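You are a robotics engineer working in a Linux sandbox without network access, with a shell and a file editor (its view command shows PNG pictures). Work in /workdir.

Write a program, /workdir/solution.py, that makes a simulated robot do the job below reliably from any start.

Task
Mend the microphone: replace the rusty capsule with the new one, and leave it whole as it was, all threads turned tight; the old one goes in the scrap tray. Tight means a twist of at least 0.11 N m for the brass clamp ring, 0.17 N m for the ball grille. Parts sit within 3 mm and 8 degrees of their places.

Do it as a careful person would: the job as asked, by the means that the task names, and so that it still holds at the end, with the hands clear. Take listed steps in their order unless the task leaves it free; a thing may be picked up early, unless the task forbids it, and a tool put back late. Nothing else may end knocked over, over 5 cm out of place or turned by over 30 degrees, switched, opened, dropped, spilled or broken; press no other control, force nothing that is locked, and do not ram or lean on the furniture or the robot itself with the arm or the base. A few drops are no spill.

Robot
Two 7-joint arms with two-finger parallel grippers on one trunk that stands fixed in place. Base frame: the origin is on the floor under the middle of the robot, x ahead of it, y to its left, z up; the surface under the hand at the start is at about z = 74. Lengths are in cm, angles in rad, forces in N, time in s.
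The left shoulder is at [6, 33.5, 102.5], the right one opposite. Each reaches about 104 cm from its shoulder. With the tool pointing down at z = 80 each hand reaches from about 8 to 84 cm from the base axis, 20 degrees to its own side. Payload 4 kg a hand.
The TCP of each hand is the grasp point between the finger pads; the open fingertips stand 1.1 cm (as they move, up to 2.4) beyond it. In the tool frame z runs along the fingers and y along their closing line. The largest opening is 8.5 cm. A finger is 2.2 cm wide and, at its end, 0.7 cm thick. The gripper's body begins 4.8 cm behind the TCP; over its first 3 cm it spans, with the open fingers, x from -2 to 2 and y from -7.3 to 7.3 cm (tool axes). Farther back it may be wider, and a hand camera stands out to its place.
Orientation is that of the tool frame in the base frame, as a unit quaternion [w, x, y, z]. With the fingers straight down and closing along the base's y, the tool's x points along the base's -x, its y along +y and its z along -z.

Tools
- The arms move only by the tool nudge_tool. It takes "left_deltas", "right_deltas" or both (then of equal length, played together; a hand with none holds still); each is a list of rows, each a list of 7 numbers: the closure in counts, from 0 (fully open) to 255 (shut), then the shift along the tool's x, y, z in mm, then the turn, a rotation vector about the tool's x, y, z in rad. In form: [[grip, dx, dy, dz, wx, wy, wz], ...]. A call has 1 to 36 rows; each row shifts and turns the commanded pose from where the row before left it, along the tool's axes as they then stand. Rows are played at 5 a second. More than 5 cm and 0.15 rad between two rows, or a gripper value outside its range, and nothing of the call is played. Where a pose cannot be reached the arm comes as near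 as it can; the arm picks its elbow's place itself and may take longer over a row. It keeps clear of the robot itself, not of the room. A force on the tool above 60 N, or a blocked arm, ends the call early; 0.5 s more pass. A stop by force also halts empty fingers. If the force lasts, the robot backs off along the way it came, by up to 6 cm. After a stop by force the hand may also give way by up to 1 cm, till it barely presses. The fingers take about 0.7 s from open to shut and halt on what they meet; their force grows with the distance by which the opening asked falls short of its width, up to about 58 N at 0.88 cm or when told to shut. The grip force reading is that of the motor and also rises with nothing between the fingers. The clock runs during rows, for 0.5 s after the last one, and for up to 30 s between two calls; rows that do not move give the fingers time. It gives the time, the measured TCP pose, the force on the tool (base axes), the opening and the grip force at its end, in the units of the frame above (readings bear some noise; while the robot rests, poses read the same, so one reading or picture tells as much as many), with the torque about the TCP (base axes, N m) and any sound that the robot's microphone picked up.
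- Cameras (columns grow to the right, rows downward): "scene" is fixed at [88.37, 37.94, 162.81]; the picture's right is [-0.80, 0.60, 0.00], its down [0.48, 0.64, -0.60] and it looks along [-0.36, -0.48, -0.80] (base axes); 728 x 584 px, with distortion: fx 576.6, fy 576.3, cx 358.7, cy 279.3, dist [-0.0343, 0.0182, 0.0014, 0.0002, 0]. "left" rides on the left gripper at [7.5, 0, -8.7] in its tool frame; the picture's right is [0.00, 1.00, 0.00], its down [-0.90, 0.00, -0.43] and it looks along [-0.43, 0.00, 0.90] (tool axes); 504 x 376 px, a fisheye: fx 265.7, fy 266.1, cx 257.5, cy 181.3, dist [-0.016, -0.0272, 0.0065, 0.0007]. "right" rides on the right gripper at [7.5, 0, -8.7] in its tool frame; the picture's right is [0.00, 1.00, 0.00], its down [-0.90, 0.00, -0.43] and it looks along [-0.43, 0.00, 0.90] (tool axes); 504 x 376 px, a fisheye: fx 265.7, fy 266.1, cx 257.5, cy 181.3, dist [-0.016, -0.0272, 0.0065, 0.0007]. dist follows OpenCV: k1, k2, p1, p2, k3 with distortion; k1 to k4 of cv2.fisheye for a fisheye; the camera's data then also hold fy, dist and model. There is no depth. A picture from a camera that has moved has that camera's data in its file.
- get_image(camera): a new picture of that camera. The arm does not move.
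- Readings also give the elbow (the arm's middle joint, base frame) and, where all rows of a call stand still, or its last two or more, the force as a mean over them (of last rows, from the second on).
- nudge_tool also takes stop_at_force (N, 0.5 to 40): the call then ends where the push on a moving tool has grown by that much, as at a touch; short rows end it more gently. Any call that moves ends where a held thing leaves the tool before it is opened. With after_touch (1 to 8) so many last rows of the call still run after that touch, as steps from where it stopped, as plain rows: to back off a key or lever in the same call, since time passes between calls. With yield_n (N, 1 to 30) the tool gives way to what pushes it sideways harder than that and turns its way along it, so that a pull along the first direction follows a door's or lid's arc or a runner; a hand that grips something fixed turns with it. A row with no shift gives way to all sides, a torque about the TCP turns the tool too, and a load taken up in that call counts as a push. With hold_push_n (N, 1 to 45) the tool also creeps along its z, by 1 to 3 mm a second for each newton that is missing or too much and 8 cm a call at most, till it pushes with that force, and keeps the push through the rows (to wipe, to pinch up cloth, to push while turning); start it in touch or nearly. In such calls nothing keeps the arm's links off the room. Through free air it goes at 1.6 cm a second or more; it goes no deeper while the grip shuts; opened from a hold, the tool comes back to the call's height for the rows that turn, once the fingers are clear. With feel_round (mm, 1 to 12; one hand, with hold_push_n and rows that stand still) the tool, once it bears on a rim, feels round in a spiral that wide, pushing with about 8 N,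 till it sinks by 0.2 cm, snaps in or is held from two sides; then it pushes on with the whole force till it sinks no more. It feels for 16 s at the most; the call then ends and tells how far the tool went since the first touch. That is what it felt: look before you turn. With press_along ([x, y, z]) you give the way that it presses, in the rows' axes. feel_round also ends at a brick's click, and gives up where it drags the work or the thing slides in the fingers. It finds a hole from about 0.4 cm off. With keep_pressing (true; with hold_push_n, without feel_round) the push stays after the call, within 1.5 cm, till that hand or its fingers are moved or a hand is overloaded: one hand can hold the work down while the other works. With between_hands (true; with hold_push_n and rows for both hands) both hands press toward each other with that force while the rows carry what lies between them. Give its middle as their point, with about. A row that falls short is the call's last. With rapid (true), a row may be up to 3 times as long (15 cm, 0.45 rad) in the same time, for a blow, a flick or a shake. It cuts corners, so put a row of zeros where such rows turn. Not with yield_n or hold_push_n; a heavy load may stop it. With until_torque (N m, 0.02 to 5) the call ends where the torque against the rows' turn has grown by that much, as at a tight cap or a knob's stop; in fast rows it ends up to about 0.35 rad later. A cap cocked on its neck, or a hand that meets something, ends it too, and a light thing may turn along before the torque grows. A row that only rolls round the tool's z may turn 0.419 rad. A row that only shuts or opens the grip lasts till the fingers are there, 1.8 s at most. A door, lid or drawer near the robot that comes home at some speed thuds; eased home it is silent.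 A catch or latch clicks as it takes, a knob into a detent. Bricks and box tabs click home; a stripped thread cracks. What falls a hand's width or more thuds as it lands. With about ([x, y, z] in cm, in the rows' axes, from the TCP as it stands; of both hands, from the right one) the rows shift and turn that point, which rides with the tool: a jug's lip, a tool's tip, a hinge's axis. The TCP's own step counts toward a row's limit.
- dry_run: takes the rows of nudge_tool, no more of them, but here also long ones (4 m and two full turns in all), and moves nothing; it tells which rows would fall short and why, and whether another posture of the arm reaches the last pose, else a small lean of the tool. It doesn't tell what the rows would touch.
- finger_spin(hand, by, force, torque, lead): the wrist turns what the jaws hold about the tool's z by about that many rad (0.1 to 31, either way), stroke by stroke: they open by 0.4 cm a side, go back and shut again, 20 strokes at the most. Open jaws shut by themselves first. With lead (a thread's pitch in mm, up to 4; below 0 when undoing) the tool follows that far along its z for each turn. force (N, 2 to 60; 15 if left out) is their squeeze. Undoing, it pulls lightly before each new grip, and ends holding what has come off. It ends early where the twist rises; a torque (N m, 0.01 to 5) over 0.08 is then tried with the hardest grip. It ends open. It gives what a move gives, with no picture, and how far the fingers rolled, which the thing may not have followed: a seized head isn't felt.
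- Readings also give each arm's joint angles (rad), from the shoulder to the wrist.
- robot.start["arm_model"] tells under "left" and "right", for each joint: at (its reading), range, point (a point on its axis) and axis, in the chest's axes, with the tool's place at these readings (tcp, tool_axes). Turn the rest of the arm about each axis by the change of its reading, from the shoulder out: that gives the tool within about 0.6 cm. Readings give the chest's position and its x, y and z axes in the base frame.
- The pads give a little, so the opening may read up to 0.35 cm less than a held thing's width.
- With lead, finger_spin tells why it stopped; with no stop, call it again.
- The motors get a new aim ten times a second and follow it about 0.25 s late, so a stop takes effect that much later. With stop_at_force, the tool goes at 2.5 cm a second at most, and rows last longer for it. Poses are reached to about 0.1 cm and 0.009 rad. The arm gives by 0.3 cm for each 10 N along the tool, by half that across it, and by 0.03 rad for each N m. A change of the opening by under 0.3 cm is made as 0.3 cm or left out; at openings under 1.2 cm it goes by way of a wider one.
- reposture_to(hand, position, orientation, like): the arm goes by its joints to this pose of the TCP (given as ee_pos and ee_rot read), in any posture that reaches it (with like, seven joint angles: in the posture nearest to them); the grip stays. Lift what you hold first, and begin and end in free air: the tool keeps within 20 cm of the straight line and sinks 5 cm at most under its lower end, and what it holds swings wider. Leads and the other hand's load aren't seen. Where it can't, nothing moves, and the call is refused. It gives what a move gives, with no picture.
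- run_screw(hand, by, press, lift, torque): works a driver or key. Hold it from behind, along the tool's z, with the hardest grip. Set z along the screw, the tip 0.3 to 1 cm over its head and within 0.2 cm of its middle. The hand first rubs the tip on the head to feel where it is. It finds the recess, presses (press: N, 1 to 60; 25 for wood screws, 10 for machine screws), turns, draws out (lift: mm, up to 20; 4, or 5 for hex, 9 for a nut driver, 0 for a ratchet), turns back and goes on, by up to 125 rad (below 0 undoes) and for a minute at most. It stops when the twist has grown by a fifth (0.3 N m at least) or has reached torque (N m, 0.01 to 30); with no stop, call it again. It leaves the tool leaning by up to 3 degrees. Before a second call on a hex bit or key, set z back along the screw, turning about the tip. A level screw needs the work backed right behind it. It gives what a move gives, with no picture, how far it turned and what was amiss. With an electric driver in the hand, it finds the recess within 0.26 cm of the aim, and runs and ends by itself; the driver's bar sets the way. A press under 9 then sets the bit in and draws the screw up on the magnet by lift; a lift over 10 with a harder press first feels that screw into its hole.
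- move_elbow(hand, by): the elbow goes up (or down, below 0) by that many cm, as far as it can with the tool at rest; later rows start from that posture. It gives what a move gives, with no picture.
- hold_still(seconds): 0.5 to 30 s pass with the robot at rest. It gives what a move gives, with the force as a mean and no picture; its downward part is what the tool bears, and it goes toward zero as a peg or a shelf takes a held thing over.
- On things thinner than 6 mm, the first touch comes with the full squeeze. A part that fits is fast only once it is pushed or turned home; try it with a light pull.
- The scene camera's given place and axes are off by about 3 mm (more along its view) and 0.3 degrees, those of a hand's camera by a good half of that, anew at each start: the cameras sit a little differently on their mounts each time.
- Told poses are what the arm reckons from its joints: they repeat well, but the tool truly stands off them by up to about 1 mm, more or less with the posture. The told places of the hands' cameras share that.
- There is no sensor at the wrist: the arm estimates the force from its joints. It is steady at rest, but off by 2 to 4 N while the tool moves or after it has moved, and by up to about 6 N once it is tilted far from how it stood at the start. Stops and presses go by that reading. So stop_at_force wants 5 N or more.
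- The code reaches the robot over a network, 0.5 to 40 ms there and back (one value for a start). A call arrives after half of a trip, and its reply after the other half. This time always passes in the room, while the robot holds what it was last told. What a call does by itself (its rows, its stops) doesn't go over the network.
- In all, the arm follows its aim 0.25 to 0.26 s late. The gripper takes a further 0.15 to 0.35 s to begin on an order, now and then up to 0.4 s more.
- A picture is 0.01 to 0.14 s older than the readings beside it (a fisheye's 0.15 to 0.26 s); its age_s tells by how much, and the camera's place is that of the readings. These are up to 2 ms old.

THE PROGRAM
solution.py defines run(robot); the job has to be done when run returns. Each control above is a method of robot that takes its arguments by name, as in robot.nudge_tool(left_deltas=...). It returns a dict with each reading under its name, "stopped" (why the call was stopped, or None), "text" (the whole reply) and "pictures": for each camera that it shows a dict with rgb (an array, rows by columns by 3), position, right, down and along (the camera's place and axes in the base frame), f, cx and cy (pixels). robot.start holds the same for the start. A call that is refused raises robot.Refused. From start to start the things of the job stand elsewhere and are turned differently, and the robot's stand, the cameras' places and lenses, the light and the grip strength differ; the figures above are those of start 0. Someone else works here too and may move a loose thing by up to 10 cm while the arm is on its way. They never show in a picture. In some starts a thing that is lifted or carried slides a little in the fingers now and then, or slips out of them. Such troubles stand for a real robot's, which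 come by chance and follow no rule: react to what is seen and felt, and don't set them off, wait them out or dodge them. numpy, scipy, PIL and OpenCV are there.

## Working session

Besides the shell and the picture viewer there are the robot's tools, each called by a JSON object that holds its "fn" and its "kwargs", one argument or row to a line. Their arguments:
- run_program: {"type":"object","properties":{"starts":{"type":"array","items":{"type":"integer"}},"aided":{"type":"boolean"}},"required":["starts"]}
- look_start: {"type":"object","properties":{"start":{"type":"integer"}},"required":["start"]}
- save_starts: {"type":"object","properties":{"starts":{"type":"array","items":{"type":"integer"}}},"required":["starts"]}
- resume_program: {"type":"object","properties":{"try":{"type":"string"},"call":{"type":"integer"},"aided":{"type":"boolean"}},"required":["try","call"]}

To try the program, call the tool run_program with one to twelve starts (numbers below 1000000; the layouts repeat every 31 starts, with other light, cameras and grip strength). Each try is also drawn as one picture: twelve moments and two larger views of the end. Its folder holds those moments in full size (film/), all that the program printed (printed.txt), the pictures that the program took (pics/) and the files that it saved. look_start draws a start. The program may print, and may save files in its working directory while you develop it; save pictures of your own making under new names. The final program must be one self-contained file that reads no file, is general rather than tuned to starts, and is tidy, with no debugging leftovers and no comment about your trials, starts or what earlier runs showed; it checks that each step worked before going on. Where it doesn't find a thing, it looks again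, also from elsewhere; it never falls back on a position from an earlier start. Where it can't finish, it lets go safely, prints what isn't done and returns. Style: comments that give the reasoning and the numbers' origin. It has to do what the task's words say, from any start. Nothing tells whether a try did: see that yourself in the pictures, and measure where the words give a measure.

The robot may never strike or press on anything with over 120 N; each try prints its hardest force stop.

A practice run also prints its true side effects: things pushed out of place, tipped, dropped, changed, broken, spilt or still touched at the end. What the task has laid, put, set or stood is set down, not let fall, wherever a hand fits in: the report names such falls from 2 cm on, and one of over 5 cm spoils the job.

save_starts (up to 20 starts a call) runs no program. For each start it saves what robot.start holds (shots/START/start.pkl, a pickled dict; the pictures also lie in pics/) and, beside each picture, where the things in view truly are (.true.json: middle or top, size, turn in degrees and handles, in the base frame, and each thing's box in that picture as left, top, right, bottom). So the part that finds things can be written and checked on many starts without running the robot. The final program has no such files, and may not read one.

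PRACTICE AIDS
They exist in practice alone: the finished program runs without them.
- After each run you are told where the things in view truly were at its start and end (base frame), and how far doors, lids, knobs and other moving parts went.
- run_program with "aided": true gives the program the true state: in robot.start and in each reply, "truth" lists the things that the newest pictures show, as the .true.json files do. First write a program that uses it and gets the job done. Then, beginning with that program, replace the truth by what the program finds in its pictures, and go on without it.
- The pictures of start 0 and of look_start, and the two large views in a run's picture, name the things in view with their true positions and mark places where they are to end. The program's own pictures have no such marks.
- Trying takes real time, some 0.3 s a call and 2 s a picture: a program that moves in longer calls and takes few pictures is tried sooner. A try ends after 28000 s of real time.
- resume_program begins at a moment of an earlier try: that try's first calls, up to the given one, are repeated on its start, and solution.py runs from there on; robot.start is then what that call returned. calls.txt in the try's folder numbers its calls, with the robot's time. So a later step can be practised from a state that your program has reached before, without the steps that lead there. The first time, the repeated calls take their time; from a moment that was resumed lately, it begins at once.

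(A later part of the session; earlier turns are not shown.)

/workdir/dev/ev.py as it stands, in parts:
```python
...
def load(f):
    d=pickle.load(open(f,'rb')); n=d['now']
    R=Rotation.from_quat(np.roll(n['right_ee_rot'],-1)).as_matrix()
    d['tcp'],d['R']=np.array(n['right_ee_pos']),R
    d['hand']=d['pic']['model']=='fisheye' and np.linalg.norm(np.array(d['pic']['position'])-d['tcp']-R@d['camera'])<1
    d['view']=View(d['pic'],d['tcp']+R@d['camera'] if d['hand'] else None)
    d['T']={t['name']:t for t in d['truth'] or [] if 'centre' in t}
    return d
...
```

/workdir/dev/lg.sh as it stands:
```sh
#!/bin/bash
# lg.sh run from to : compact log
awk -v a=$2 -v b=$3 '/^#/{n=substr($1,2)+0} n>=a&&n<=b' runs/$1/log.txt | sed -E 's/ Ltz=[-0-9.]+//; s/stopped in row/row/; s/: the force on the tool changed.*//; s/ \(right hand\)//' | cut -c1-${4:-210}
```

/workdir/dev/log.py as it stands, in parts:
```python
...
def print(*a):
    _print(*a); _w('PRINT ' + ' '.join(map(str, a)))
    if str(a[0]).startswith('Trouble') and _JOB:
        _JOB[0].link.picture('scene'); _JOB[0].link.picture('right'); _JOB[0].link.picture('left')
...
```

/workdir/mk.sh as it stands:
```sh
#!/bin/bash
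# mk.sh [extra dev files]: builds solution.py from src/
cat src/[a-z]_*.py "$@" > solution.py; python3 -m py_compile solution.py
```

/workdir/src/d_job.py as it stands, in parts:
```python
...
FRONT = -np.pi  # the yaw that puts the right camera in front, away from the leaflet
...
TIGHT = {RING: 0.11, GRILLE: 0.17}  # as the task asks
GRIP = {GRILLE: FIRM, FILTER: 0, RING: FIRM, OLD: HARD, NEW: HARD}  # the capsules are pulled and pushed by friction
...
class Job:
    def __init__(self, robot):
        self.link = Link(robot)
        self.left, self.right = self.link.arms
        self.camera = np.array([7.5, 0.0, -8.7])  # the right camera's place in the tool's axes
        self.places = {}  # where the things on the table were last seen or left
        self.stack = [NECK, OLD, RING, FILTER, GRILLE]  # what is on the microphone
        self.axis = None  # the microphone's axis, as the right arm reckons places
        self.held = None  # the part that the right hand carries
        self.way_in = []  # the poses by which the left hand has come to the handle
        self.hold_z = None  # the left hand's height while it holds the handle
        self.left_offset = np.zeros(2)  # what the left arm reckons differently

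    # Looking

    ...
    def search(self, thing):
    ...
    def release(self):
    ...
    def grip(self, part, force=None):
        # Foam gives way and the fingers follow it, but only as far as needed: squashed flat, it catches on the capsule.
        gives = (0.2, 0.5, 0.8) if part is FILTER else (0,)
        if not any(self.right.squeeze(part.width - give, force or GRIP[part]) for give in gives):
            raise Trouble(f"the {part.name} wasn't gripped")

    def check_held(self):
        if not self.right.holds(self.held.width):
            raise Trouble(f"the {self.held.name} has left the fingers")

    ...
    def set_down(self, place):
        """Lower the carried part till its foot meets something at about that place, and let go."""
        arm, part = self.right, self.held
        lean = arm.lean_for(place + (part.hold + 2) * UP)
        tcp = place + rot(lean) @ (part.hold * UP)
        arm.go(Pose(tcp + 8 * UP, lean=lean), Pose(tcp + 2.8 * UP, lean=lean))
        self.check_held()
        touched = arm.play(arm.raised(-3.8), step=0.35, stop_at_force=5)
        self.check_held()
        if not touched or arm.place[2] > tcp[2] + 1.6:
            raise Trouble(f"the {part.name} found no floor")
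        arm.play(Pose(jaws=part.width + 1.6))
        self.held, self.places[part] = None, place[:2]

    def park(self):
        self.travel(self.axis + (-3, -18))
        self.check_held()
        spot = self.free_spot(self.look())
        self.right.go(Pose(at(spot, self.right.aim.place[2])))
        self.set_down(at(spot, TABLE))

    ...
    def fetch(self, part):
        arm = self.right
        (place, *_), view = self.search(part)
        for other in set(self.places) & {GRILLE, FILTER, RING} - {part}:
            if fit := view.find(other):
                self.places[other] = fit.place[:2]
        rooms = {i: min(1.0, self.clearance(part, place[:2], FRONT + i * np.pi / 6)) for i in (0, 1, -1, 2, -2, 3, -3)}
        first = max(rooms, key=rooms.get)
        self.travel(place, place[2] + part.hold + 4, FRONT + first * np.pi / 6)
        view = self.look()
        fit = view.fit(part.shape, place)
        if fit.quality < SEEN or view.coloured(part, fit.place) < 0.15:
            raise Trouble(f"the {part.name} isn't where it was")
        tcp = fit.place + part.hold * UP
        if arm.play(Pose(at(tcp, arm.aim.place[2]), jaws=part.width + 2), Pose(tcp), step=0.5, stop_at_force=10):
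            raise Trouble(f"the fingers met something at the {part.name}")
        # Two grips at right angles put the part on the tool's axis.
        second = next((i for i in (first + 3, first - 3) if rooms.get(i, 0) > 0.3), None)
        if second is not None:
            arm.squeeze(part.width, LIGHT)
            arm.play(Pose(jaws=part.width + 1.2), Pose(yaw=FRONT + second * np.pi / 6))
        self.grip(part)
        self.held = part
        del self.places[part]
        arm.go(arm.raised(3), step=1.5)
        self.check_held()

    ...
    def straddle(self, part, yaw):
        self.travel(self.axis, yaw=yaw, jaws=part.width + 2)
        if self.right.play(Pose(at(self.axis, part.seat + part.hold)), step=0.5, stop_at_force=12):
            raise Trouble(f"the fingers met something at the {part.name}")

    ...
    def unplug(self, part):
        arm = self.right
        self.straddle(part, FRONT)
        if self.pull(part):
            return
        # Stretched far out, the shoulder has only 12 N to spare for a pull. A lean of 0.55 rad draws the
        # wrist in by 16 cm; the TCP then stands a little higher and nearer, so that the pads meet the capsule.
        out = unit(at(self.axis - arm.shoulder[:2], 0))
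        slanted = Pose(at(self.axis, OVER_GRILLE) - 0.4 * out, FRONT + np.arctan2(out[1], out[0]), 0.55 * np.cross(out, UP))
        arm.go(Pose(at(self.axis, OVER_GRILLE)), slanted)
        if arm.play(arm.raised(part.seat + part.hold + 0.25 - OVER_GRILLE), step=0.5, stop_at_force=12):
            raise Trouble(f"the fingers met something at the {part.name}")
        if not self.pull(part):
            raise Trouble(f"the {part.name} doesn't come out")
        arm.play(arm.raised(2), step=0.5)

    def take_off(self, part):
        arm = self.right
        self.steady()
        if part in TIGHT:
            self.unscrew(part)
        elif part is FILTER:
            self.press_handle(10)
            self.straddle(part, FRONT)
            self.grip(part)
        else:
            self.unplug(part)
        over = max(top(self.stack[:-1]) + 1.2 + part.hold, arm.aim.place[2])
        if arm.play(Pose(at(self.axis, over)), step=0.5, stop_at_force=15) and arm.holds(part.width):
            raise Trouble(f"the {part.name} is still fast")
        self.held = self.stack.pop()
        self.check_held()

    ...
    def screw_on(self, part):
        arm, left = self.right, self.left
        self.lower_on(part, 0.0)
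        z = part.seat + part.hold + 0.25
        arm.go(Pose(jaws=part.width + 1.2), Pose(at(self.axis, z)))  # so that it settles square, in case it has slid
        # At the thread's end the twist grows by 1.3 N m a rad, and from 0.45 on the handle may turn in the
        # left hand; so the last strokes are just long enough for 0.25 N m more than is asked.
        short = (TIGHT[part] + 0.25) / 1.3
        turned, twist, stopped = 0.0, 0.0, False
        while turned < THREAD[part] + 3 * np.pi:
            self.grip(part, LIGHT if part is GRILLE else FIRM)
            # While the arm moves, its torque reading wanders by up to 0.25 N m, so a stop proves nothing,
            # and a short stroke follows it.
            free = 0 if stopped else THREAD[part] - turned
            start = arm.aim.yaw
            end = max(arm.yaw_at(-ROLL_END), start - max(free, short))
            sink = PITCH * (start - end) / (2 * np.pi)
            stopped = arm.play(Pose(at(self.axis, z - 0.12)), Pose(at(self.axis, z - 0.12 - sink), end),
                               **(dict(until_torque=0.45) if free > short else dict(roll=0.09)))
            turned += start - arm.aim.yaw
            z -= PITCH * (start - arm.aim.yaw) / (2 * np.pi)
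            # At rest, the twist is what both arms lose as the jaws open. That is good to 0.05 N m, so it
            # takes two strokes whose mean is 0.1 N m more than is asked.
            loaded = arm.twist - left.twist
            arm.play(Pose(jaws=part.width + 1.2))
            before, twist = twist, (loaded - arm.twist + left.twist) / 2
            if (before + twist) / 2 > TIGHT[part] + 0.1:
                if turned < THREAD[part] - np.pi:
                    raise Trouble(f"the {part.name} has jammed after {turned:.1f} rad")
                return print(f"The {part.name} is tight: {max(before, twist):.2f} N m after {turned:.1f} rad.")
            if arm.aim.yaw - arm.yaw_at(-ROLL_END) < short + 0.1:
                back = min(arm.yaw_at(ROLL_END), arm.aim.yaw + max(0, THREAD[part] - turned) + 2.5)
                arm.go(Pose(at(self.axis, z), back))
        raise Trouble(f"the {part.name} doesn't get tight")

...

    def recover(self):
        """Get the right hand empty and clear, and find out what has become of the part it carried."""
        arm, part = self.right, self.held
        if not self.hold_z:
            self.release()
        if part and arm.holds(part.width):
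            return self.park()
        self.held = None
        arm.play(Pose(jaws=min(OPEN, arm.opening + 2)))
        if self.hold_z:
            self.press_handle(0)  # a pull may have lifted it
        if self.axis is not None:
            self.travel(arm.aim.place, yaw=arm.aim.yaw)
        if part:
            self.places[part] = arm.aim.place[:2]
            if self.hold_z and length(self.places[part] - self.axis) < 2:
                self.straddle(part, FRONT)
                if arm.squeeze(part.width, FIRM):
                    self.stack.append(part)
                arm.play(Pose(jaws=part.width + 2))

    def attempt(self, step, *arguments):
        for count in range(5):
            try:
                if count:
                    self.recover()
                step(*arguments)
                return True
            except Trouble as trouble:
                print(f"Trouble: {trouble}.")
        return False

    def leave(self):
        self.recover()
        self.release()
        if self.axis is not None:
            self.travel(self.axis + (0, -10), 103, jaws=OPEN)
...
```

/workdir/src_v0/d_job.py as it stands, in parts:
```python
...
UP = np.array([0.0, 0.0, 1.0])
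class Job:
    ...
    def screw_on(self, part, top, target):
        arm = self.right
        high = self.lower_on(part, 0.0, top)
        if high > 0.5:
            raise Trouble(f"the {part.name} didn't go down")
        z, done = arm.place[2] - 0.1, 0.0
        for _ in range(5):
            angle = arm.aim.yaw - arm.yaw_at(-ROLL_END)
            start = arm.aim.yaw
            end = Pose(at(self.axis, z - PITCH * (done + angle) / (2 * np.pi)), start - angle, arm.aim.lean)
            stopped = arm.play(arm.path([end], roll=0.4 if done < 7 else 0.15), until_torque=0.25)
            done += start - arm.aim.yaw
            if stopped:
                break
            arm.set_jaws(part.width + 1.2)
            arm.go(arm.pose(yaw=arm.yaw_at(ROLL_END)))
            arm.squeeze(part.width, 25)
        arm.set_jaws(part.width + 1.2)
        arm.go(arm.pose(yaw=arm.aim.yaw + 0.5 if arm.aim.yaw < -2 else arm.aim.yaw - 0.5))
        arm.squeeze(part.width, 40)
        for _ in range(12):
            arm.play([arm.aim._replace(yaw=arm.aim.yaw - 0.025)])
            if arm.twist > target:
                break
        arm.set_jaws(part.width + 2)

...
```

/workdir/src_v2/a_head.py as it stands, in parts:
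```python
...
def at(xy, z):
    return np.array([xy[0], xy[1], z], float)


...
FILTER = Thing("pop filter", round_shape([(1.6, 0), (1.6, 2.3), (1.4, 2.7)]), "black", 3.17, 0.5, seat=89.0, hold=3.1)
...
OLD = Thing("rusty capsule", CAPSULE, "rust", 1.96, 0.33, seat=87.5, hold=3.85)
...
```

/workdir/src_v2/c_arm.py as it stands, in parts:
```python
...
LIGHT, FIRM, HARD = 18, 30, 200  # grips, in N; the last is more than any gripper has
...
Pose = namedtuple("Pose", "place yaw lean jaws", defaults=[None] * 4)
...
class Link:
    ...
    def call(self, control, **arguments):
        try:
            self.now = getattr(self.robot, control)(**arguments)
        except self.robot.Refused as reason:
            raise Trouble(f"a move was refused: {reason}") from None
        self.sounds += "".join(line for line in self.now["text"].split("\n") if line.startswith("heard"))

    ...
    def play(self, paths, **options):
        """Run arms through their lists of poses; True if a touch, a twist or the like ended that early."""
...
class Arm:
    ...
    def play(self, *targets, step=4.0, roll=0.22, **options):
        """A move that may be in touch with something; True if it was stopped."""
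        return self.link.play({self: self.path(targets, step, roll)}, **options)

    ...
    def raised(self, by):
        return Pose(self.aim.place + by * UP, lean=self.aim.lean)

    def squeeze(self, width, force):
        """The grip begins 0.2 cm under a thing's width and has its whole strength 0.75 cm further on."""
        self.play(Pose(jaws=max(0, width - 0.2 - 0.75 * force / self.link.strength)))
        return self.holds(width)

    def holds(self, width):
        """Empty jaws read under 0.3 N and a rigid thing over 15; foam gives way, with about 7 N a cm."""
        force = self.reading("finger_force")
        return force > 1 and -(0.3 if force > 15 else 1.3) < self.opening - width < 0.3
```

```bash
cd /workdir; n=$(grep "heard" runs/037_start235/log.txt | head -1 | cut -d' ' -f1 | tr -d '#'); dev/lg.sh 037_start235 $((n-6)) $((n+10)) 260; grep -c heard runs/037_start235/log.txt; tail -3 runs/037_start235/log.txt | cut -c1-400
```

```text
#62 t=116.1 (5) press_handle L p=[59.07,6.06,83.24] j7=2.65 f=[-1.6,0.6,12.6] tz=-0.07 w=3.17 ff=27.1
#63 t=116.9 (5)  R p=[59.01,6.07,92.06] j7=-0.62 f=[-0.6,-1.3,2.0] tz=0.15 w=5.25 ff=0.1 Lz=83.23 Lfz=12.7
#64 t=118.2 (9) grip:filter R p=[59.0,6.02,92.08] j7=-0.62 f=[-0.1,-2.2,2.8] tz=0.15 w=3.17 ff=21.8 Lz=83.23 Lfz=12.7
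#65 t=119.0 (7)  R p=[59.02,6.04,92.08] j7=-0.62 f=[-1.2,-3.0,1.0] tz=0.13 w=3.17 ff=21.8 Lz=83.23 Lfz=12.8 TRUTH F[59.0,6.0,90.4]y90t1
#66 t=119.7 (6)  R p=[59.06,6.05,92.39] j7=-0.62 f=[-0.3,-3.1,0.4] tz=0.09 w=3.17 ff=21.7 Lz=83.23 Lfz=12.3 TRUTH F[59.1,6.1,90.7]y90t0
#67 t=120.4 (6)  R p=[59.04,6.03,92.5] j7=-0.62 f=[-0.1,-1.4,0.6] tz=0.06 w=3.17 ff=21.6 Lz=83.23 Lfz=12.6 TRUTH F[59.0,6.1,90.8]y90t0
#68 t=121.6 (10)  R p=[59.05,6.04,95.49] j7=-0.62 f=[-2.0,-0.5,-0.1] tz=0.15 w=3.17 ff=22.0 Lz=83.23 Lfz=12.6 {heard: pop} TRUTH F[59.0,6.1,93.8]y90t0
#69 t=122.7 (9) lower_on:filter/travel R p=[59.0,6.09,97.57] j7=-0.62 f=[0.7,-1.6,2.3] tz=0.05 w=3.17 ff=22.3 Lz=83.23 Lfz=12.5 {heard: snap} TRUTH F[59.0,6.1,95.9]y90t0
#70 t=123.7 (8) lower_on:filter R p=[59.04,6.1,95.25] j7=-0.62 f=[0.7,-0.8,0.9] tz=0.08 w=3.17 ff=20.9 Lz=83.23 Lfz=12.6 TRUTH F[59.0,6.1,93.6]y90t0
#71 t=127.1 (29) lower_on:filter/sinks R p=[59.02,6.0,92.09] j7=-0.62 f=[0.5,-0.4,3.1] tz=0.13 w=3.17 ff=21.5 Lz=83.23 Lfz=1.6 STOP row 14
#72 t=128.4 (18)  R p=[59.04,6.05,92.08] j7=-0.62 f=[-2.2,-1.8,7.9] tz=0.1 w=3.17 ff=21.7 Lz=83.23 Lfz=1.5 TRUTH F[59.0,6.1,90.4]y90t0 R[59.1,6.0,88.3]y90t0
#73 t=130.0 (15)  R p=[59.02,6.03,92.08] j7=-0.62 f=[-0.6,-0.7,1.3] tz=0.11 w=5.15 ff=0.0 Lz=83.23 Lfz=1.5 TRUTH F[59.0,6.0,90.4]y90t0 R[59.0,6.0,88.3]y90t0
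#74 t=130.7 (6) press_handle L p=[59.07,6.05,83.23] j7=2.65 f=[-1.6,0.7,12.9] tz=-0.11 w=3.17 ff=26.9
#75 t=131.7 (8)  R p=[59.04,6.14,92.09] j7=-0.62 f=[0.3,-1.4,-0.8] tz=0.04 w=5.15 ff=0.0 Lz=83.23 Lfz=12.8
#76 t=133.6 (15) grip:filter R p=[59.03,6.09,92.12] j7=-0.62 f=[-0.1,-4.5,2.9] tz=0.15 w=3.17 ff=27.2 Lz=83.23 Lfz=12.7 TRUTH F[59.1,6.1,90.4]y89t1
#77 t=134.3 (7)  R p=[59.0,6.06,92.11] j7=-0.62 f=[1.4,-3.9,-0.2] tz=0.16 w=3.17 ff=26.7 Lz=83.23 Lfz=12.7 TRUTH F[59.0,6.1,90.4]y89t1
#78 t=135.1 (7)  R p=[59.02,6.08,92.11] j7=-0.62 f=[0.6,-3.5,-0.8] tz=0.15 w=3.17 ff=26.8 Lz=83.23 Lfz=12.9
2
end right 
end left 
PRINT real 1314 s, cpu 1 s
```

```bash
cd /workdir; grep -l "let go at" runs/*/printed.txt | tr '\n' ' '; echo; grep -h -E "let go at|after release|toppled" runs/*/printed.txt | cut -c1-120; echo; echo natural slips:; grep -H -E "left the fingers|left the tool" runs/0[23]*/printed.txt | cut -c6-130
```

```text
runs/029_start155/printed.txt runs/029_start156/printed.txt runs/029_start157/printed.txt runs/029_start158/printed.txt runs/029_start159/printed.txt runs/029_start160/printed.txt runs/029_start161/printed.txt runs/029_start162/printed.txt runs/029_start163/printed.txt runs/029_start164/printed.txt runs/029_start165/printed.txt runs/029_start166/printed.txt 
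rusty capsule let go at 5.0: [-0.  -0.1 89.4] tilt 0
rusty capsule let go at 2.0: [-0.  -0.1 89.6] tilt 1
rusty capsule let go at 3.5: [-0.  -0.2 89.5] tilt 1
after release [-0.1 -0.  89.4] tilt 0
new capsule let go at 3.5: [-0.1 -0.2 76.7] tilt 0
new capsule let go at 2.0: [-0.1 -0.1 76.7] tilt 0
new capsule let go at 5.0: [-1.7  5.6 75.1] tilt 95
rusty capsule let go at 3.5: [-0.  -0.  89.6] tilt 0
rusty capsule let go at 5.0: [-0.  -0.1 89.6] tilt 0
rusty capsule let go at 2.0: [-0.  -0.2 89.6] tilt 0
after release [-0.1 -0.1 89.4] tilt 0
new capsule let go at 2.0: [-0.  -0.  76.7] tilt 0
new capsule let go at 5.0: [-0.2  0.  76.7] tilt 0
new capsule let go at 3.5: [ 0.1  0.1 76.7] tilt 0
toppled [ 61.9 -31.6  75.1] 95
rusty capsule let go at 5.0: [-0.  -0.  89.6] tilt 0
rusty capsule let go at 2.0: [-0.  -0.  89.5] tilt 0
rusty capsule let go at 3.5: [-0.  -0.  89.5] tilt 0
after release [-0.1  0.1 89.4] tilt 0
new capsule let go at 5.0: [ -6.5 -24.3  75.1] tilt 95
rusty capsule let go at 5.0: [-0.  -0.  89.4] tilt 0
rusty capsule let go at 3.5: [-0.  -0.2 89.6] tilt 0
rusty capsule let go at 2.0: [-0.  -0.1 89.6] tilt 0
after release [-0.  -0.1 89.4] tilt 0
new capsule let go at 5.0: [-0.   0.  76.7] tilt 0
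new capsule let go at 3.5: [-0.1  0.1 76.7] tilt 0
new capsule let go at 2.0: [ 0.5  1.4 75.1] tilt 95
rusty capsule let go at 5.0: [ 0.  -0.  89.4] tilt 0
rusty capsule let go at 2.0: [ 0.  -0.  89.4] tilt 0
rusty capsule let go at 3.5: [ 0.  -0.  89.6] tilt 0
after release [ 0.  -0.  89.4] tilt 0
new capsule let go at 2.0: [-0.1 -0.  76.7] tilt 0
new capsule let go at 3.5: [ 0.5 -0.1 76.7] tilt 0
new capsule let go at 5.0: [-0.  -0.3 76.7] tilt 0
toppled [ 51.9 -42.7  75.1] 95
rusty capsule let go at 2.0: [ 0.1 -0.1 89.4] tilt 0
rusty capsule let go at 3.5: [ 0.1 -0.1 89.4] tilt 0
rusty capsule let go at 5.0: [ 0.1 -0.1 89.6] tilt 1
after release [ 0.2  0.1 89.4] tilt 0
new capsule let go at 3.5: [ 0.  -0.1 76.7] tilt 0
new capsule let go at 2.0: [-13.    1.4  75.1] tilt 95
rusty capsule let go at 5.0: [-0.  -0.2 89.4] tilt 0
rusty capsule let go at 3.5: [-0.  -0.3 89.6] tilt 0
rusty capsule let go at 2.0: [-0.  -0.3 89.6] tilt 0
after release [-0.  -0.2 89.4] tilt 0
new capsule let go at 2.0: [-0.  -0.1 76.7] tilt 0
new capsule let go at 3.5: [ 0.   0.1 76.7] tilt 0
new capsule let go at 5.0: [-0.  -0.1 76.7] tilt 0
toppled [ 65.8 -45.5  75.1] 95
rusty capsule let go at 5.0: [12.8  1.5 75.1] tilt 95
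after release [12.8  1.5 75.1] tilt 95
new capsule let go at 3.5: [-9.5 22.6 75.1] tilt 95
rusty capsule let go at 3.5: [ 0.  -0.2 89.5] tilt 0
rusty capsule let go at 2.0: [ 0.  -0.1 89.5] tilt 0
rusty capsule let go at 5.0: [ 0.  -0.1 89.6] tilt 0
after release [-0.1 -0.1 89.4] tilt 0
new capsule let go at 2.0: [-0.1  0.  76.7] tilt 0
new capsule let go at 3.5: [-0.  -0.2 76.7] tilt 0
new capsule let go at 5.0: [  2.5 -13.9  75.8] tilt 0
rusty capsule let go at 3.5: [ 0.1 -0.1 89.5] tilt 0
rusty capsule let go at 5.0: [ 0.1 -0.1 89.6] tilt 0
rusty capsule let go at 2.0: [ 0.1 -0.1 89.4] tilt 0
after release [ 0.1  0.  89.4] tilt 0
new capsule let go at 3.5: [-0.1  0.  76.7] tilt 0
new capsule let go at 2.0: [-0.1 -0.1 76.7] tilt 0
new capsule let go at 5.0: [-0.   0.1 76.7] tilt 0
toppled [ 61.8 -58.7  75.1] 95
rusty capsule let go at 5.0: [ 0.3 -0.1 89.6] tilt 0
rusty capsule let go at 3.5: [ 0.3  0.  89.6] tilt 0
rusty capsule let go at 2.0: [ 0.3 -0.1 89.6] tilt 0
after release [ 0.2 -0.1 89.4] tilt 0
new capsule let go at 2.0: [ 0.  -0.  76.7] tilt 0
new capsule let go at 3.5: [ 0.1 -0.1 76.7] tilt 0
new capsule let go at 5.0: [-0.1 -0.1 76.7] tilt 0
toppled [ 67.5 -34.5  75.1] 95
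rusty capsule let go at 3.5: [-0.  -0.1 89.4] tilt 0
rusty capsule let go at 5.0: [-0.  -0.1 89.6] tilt 1
rusty capsule let go at 2.0: [-0.  -0.1 89.4] tilt 0
after release [-0.1 -0.  89.4] tilt 0
new capsule let go at 2.0: [-0.  -0.1 76.7] tilt 0
new capsule let go at 5.0: [-0.   0.  76.7] tilt 0
new capsule let go at 3.5: [ 0.   0.  76.7] tilt 0
toppled [ 64.3 -38.7  75.1] 95

natural slips:
025_start103/printed.txt:Trouble: the pop filter has left the fingers.
027_start120/printed.txt:Trouble: the clamp ring has left the fingers.
028_start141/printed.txt:Trouble: the right arm stopped in row 2 (right hand): the held thing left the tool; the commanded po
028_start148/printed.txt:Trouble: the ball grille has left the fingers.
028_start153/printed.txt:Trouble: the right arm stopped in row 3 (right hand): the held thing left the tool; the commanded po
031_start219/printed.txt:Trouble: the clamp ring has left the fingers.
034_start214/printed.txt:Trouble: the ball grille has left the fingers.
034_start220/printed.txt:Trouble: the pop filter has left the fingers.
034_start231/printed.txt:Trouble: the clamp ring has left the fingers.
034_start235/printed.txt:Trouble: the right arm stopped in row 2 (right hand): the held thing left the tool; the commanded po
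034_start235/printed.txt:Trouble: the pop filter has left the fingers.
034_start241/printed.txt:Trouble: the clamp ring has left the fingers.
```

```bash
cd /workdir; python3 - <<'EOF'
import pickle,glob,re
for run in ['034_start214','034_start220','034_start235','034_start231','034_start241','031_start219','028_start148','028_start141','028_start153','027_start120']:
    L=open(f'runs/{run}/log.txt').read().split('\n')
    for i,l in enumerate(L):
        if l.startswith('PRINT') and ('left the' in l):
            m=re.search(r'^#(\d+) t=(\S+).* R p=(\S+).* w=(\S+) ff=(\S+)',L[i-1]); 
            if not m: continue
            n=int(m[1]); out=[f't{m[2]} w{m[4]} ff{m[5]}']
            for k in (1,2,3):
                try: d=pickle.load(open(f'runs/{run}/p{n+k:03d}.pkl','rb'))['now']; out.append(f"t{d['clock']} w{d['right_opening']} ff{d['right_finger_force']}")
                except Exception as e: pass
            print(run,L[i-1].split()[3],m[3],'|'.join(out))
EOF
```

```text
034_start214 mount:grille/fetch:grille [70.46,-17.35,80.21] t393.7 w5.25 ff0.3|t393.7 w5.25 ff0.3|t393.7 w5.25 ff0.3|t393.7 w5.25 ff0.3
034_start220 mount:filter/fetch:filter [53.25,-34.05,80.08] t352.8 w2.86 ff0.9|t352.8 w2.86 ff0.9|t352.8 w2.86 ff0.9|t352.8 w2.86 ff0.9
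034_start235 mount:filter/fetch:filter [65.33,-17.46,80.15] t367.5 w3.2 ff1.4|t367.5 w3.2 ff1.4|t367.5 w3.2 ff1.4|t367.5 w3.2 ff1.4
034_start235 recover:filter/park/travel [55.89,-12.0,97.62] t372.0 w2.82 ff0.1|t372.0 w2.82 ff0.1|t372.0 w2.82 ff0.1|t372.0 w2.82 ff0.1
034_start231 remove:ring/take_off:ring [58.92,6.04,92.87] t149.4 w2.48 ff0.0|t149.4 w2.48 ff0.0|t149.4 w2.48 ff0.0|t149.4 w2.48 ff0.0
034_start241 remove:ring/take_off:ring [69.17,-8.93,93.13] t153.6 w2.44 ff0.0|t153.6 w2.44 ff0.0|t153.6 w2.44 ff0.0|t153.6 w2.44 ff0.0
031_start219 remove:ring/take_off:ring [63.97,1.01,95.3] t155.0 w2.56 ff0.2|t155.0 w2.56 ff0.2|t155.0 w2.56 ff0.2|t155.0 w2.56 ff0.2
028_start148 remove:grille/take_off:grille [68.98,-8.99,96.28] t75.7 w4.44 ff0.2|t75.7 w4.44 ff0.2|t75.7 w4.44 ff0.2|t75.7 w4.44 ff0.2
028_start141 mount:ring/fetch:ring [53.26,-32.05,79.63] t272.4 w2.25 ff0.0|t272.4 w2.25 ff0.0|t272.4 w2.25 ff0.0|t272.4 w2.25 ff0.0
028_start153 mount:filter/lower_on:filter/travel [66.63,-26.31,86.4] t346.0 w2.76 ff0.2|t346.0 w2.76 ff0.2|t346.0 w2.76 ff0.2|t346.0 w2.76 ff0.2
027_start120 remove:ring/take_off:ring [59.09,-8.87,92.88] t163.9 w2.4 ff0.0|t163.9 w2.4 ff0.0|t163.9 w2.4 ff0.0|t163.9 w2.4 ff0.0
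```

```bash
cd /workdir; python3 - <<'EOF'
p='src/d_job.py'; s=open(p).read()
def rep(a,b):
    global s
    assert s.count(a)==1,(s.count(a),a)
    s=s.replace(a,b)
rep("gives = (0.2, 0.5, 0.8) if","gives = (0.25, 0.55, 0.85) if")
rep('''        touched = arm.play(arm.raised(-3.8), step=0.35, stop_at_force=5)
        self.check_held()
        if not touched''','''        for force in (5, 7):  # the force reading wanders by up to 4 N, so an early touch is tried again
            touched = arm.play(Pose(tcp - UP, lean=lean), step=0.35, stop_at_force=force)
            self.check_held()
            if arm.place[2] < tcp[2] + 0.4:
                break
        if not touched''')
rep('''            arm.squeeze(part.width, LIGHT)
            arm.play(Pose(jaws=part.width + 1.2), Pose(yaw''','''            arm.squeeze(part.width, min(LIGHT, GRIP[part]))
            arm.play(Pose(jaws=part.width + 1.2), Pose(yaw''')
rep('''            self.straddle(part, FRONT)
            self.grip(part)
        else:
            self.unplug(part)
''','''            self.straddle(part, FRONT)
            self.grip(part, LIGHT)
        else:
            self.unplug(part)
''')
rep('''        if arm.play(Pose(at(self.axis, over)), step=0.5, stop_at_force=15) and arm.holds(part.width):
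''','''        limit = 30 if part is FILTER else 15  # the foam may cling to the capsule with up to 20 N
        if arm.play(Pose(at(self.axis, over)), step=0.5, stop_at_force=limit) and arm.holds(part.width):
''')
rep('''        # At the thread's end the twist grows by 1.3 N m a rad, and from 0.45 on the handle may turn in the
        # left hand; so the last strokes are just long enough for 0.25 N m more than is asked.
        short = (TIGHT[part] + 0.25) / 1.3
        turned''','''        # Over the last half rad the twist grows to twice what is asked. Then the thread blocks, and what is
        # left of a stroke may turn the handle in the left hand; so the last strokes are short.
        short = 0.15
        turned''')
rep("dict(roll=0.09)))","dict(roll=0.05)))")
rep('''            # At rest, the twist is what both arms lose as the jaws open. That is good to 0.05 N m, so it
            # takes two strokes whose mean is 0.1 N m more than is asked.
''','''            # At rest, the twist is what both arms lose as the jaws open. That is good to 0.05 N m, so it
            # takes two strokes whose mean is 0.07 N m more than is asked.
''')
rep("> TIGHT[part] + 0.1:","> TIGHT[part] + 0.07:")
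rep("< short + 0.1:","< 3 * short:")
rep('''    def recover(self):
        """Get the right hand empty and clear, and find out what has become of the part it carried."""
        arm, part = self.right, self.held
        if not self.hold_z:
            self.release()
        if part and arm.holds(part.width):
            return self.park()
''','''    def recover(self, keep):
        """Get the right hand clear and, but for the part to keep, empty; find out what has become of a lost part."""
        arm, part = self.right, self.held
        self.link.call("hold_still", seconds=1.5)  # while a part slides, the grip reads slack
        if not self.hold_z:
            self.release()
        if part and arm.holds(part.width):
            return None if part is keep else self.park()
''')
rep('''        for count in range(5):
            try:
                if count:
                    self.recover()
                step(*arguments)
                return True
            except Trouble as trouble:
                print(f"Trouble: {trouble}.")
        return False

    def leave(self):
        self.recover()
        self.release()
''','''        for _ in range(5):
            try:
                if self.troubled:
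                    self.recover(keep=OLD if step == self.scrap else None)
                self.troubled = False
                step(*arguments)
                return True
            except Trouble as trouble:
                self.troubled = True
                print(f"Trouble: {trouble}.")
        return False

    def leave(self):
        self.release()
''')
rep('''        self.left_offset = np.zeros(2)  # what the left arm reckons differently
''','''        self.left_offset = np.zeros(2)  # what the left arm reckons differently
        self.troubled = False  # whether the last step was broken off
''')
open(p,'w').write(s)
p='src/c_arm.py'; s=open(p).read()
rep("return force > 1 and","return force > 0.6 and")
rep("foam gives way, with about 7 N a cm.","foam gives way, with about 5 N a cm.")
open(p,'w').write(s)
EOF
python3 dev/fake.py 0; grep -n "def run" -A18 src/d_job.py | head -30; grep -h -E "ff=0\.[3-9]" runs/03[14]*/log.txt | cut -c1-200 | head -20
```

```text
The clamp ring is tight: 0.35 N m after 12.8 rad.
The ball grille is tight: 0.35 N m after 15.8 rad.
The microphone is mended.
ok 162 calls 28 pictures 354 s
534:    def run(self):
535-        steps = [("finding the microphone", self.survey)]
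536-        steps += [(f"taking off the {part.name}", self.remove, part) for part in (GRILLE, FILTER, RING)]
537-        steps += [("putting the rusty capsule in the tray", self.scrap)]
538-        steps += [(f"fitting the {part.name}", self.mount, part) for part in (NEW, RING, FILTER, GRILLE)]
539-        steps += [("leaving the microphone in its stand", self.inspect)]
540-        undone, blocked = [], False
541-        for name, step, *arguments in steps:
542-            if blocked or not self.attempt(step, *arguments):
543-                undone.append(name)
544-                # Once the rusty capsule is out, the microphone can be put together wherever that has ended.
545-                blocked = blocked or step != self.scrap or OLD in self.stack
546-        if not self.attempt(self.leave):
547-            undone.append("taking the hands clear")
548-        print(f"Not done: {', '.join(undone)}." if undone else "The microphone is mended.")
549-
550-
551:def run(robot):
552-    Job(robot).run()
#177 t=369.0 (9) mount:grille/fetch:grille/travel R p=[66.15,-20.17,81.22] j7=-0.30 f=[-0.4,-1.0,0.6] tz=0.02 w=8.51 ff=0.3 Lz=83.29 Lfz=1.9 Ltz=0.1
#8 t=17.2 (10) remove:grille/take_off:grille/steady L p=[59.06,13.15,95.96] j7=2.46 f=[0.5,-0.6,2.7] tz=-0.31 w=8.5 ff=0.3
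#98 t=216.9 (7) mount:capsule/fetch:capsule/travel R p=[60.06,-16.72,82.71] j7=-0.19 f=[0.5,-0.6,1.0] tz=0.07 w=8.46 ff=0.5 Lz=83.34 Lfz=1.9 Ltz=-0.16
#68 t=177.8 (11) scrap/take_off:capsule/unplug:capsule/straddle:capsule R p=[58.89,-9.12,91.45] j7=-0.38 f=[-0.4,1.0,1.8] tz=-0.02 w=3.92 ff=0.3 Lz=83.45 Lfz=5.0 Ltz=0.03
#161 t=326.1 (8) mount:filter/fetch:filter/travel R p=[66.31,-26.14,81.18] j7=-0.05 f=[-2.3,0.7,-1.0] tz=-0.04 w=8.51 ff=0.5 Lz=83.4 Lfz=-1.7 Ltz=-0.01 TRUTH H[64.0,-3.9,82.0]y90t0
#36 t=95.1 (7) remove:grille/park/set_down:grille R p=[53.23,-23.02,77.18] j7=-0.07 f=[-0.3,2.0,3.3] tz=0.11 w=6.76 ff=0.3 Lz=83.25 Lfz=3.0 Ltz=-0.17
#171 t=369.0 (9) mount:grille/fetch:grille/travel R p=[53.14,-22.94,81.32] j7=-0.10 f=[0.7,-0.5,2.0] tz=0.09 w=8.47 ff=0.4 Lz=83.31 Lfz=1.4 Ltz=-0.06
#173 t=371.9 (13) mount:grille/fetch:grille R p=[53.12,-23.08,77.27] j7=-0.08 f=[0.2,0.2,3.0] tz=0.03 w=7.2 ff=0.3 Lz=83.31 Lfz=1.5 Ltz=-0.1
#3 t=9.1 (7) survey/travel R p=[58.75,-4.09,100.09] j7=2.46 f=[-0.5,1.2,-0.7] tz=-0.06 w=8.52 ff=0.3 Lz=114.97 Lfz=-3.1 Ltz=0.12
#174 t=349.5 (9) mount:filter/fetch:filter R p=[70.79,-26.46,77.1] j7=-0.12 f=[-0.2,-0.2,-1.1] tz=-0.04 w=2.76 ff=0.6 Lz=83.33 Lfz=-0.3 Ltz=-0.32 TRUTH F[70.7,-26.5,75.4]y95t0
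#189 t=402.6 (11) mount:grille/fetch:grille/travel R p=[66.46,-21.31,81.21] j7=-0.25 f=[0.4,0.4,1.0] tz=-0.21 w=8.53 ff=0.5 Lz=83.21 Lfz=-0.3 Ltz=-0.64
#3 t=8.5 (8) survey/travel R p=[58.84,-4.2,100.05] j7=2.48 f=[-2.5,-0.3,0.3] tz=0.17 w=8.53 ff=0.4 Lz=115.01 Lfz=-0.1 Ltz=0.04 TRUTH T[64.3,17.6,75.2]y109t0
#183 t=356.6 (6) mount:filter R p=[59.07,-4.11,92.62] j7=-0.49 f=[-0.9,-0.2,1.3] tz=-0.02 w=5.17 ff=0.7 Lz=83.28 Lfz=-1.4 Ltz=0.03 TRUTH F[59.4,-4.8,91.6]y94t43 N[59.0,-3.8,89.3]y87t1
#3 t=10.3 (9) survey/travel R p=[64.24,6.37,100.0] j7=2.46 f=[0.6,0.6,-0.1] tz=-0.02 w=8.51 ff=0.3 Lz=115.0 Lfz=-0.4 Ltz=-0.01 TRUTH H[64.0,6.0,82.0]y90t0 S[64.0,6.0,76.8]y90t0 B[62.3,-10.7,74.9]y70t0
#196 t=393.7 (5) mount:grille/fetch:grille R p=[70.46,-17.35,80.21] j7=1.17 f=[2.2,-1.7,-1.5] tz=-0.07 w=5.25 ff=0.3 Lz=83.36 Lfz=-3.8 Ltz=-0.12 TRUTH G[70.6,-17.4,79.9]y102t0
#168 t=352.8 (5) mount:filter/fetch:filter R p=[53.25,-34.05,80.08] j7=-0.68 f=[-0.1,2.3,-0.2] tz=0.07 w=2.86 ff=0.9 Lz=83.34 Lfz=-0.6 Ltz=0.17 TRUTH F[53.3,-34.0,78.3]y94t0
#3 t=8.2 (8) survey/travel R p=[58.84,-4.38,100.02] j7=2.46 f=[-1.7,0.4,1.6] tz=0.09 w=8.53 ff=0.4 Lz=114.98 Lfz=-0.1 Ltz=0.02 TRUTH T[64.3,17.6,75.2]y109t0
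#132 t=273.6 (3) scrap/fetch:capsule R p=[64.95,-25.58,77.92] j7=0.38 f=[0.6,-0.7,1.6] tz=-0.08 w=1.52 ff=0.8 Lz=114.97 Lfz=0.8 Ltz=-0.08 TRUTH O[64.0,-26.1,75.1]y136t95
#217 t=397.2 (11) mount:ring/fetch:ring R p=[53.25,-22.69,78.01] j7=-0.20 f=[0.5,0.7,1.5] tz=-0.06 w=5.24 ff=0.3 Lz=83.29 Lfz=-0.7 Ltz=0.01 STOP stopped in row 9 (right hand): the force on the tool ch
```

```bash
cd /workdir; sed -i 's/return force > 0.6 and/return force > 0.75 and/; s/Empty jaws read under 0.3 N/Empty jaws read under 0.5 N/' src/c_arm.py; for d in runs/034*; do echo -n "${d:14} "; grep "pull:capsule" $d/log.txt | grep " R p=" | sed -E 's/.* R p=\[[^]]*,([0-9.]+)\] j7=\S+ f=\[[^]]*,(-?[0-9.]+)\].*/\1:\2/' | tr '\n' ' '; echo; done; ./mk.sh dev/log.py
```

```text
207 91.61:0.8 91.61:-4.9 91.63:-10.7 92.34:2.2 
214 91.65:0.1 91.65:-6.2 91.73:-11.6 92.38:1.3 
220 91.65:0.6 91.66:-5.4 92.04:0.6 
221 91.65:0.9 91.65:-3.4 91.67:-10.4 92.44:3.2 
230 91.45:0.4 91.46:-5.0 92.16:-2.1 
231 91.61:-0.6 91.61:-6.2 91.64:-11.2 92.39:3.6 
232 91.54:0.0 91.55:-6.3 92.24:1.0 
235 91.74:-0.5 91.74:-5.0 92.83:1.6 
236 91.49:1.4 91.49:-2.5 92.07:0.2 
237 91.59:1.8 91.59:-2.3 91.6:-7.1 92.23:0.7 
239 91.41:3.7 91.41:-1.8 91.96:0.7 
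241 91.76:-0.8 91.76:-4.9 92.3:-0.5 
```

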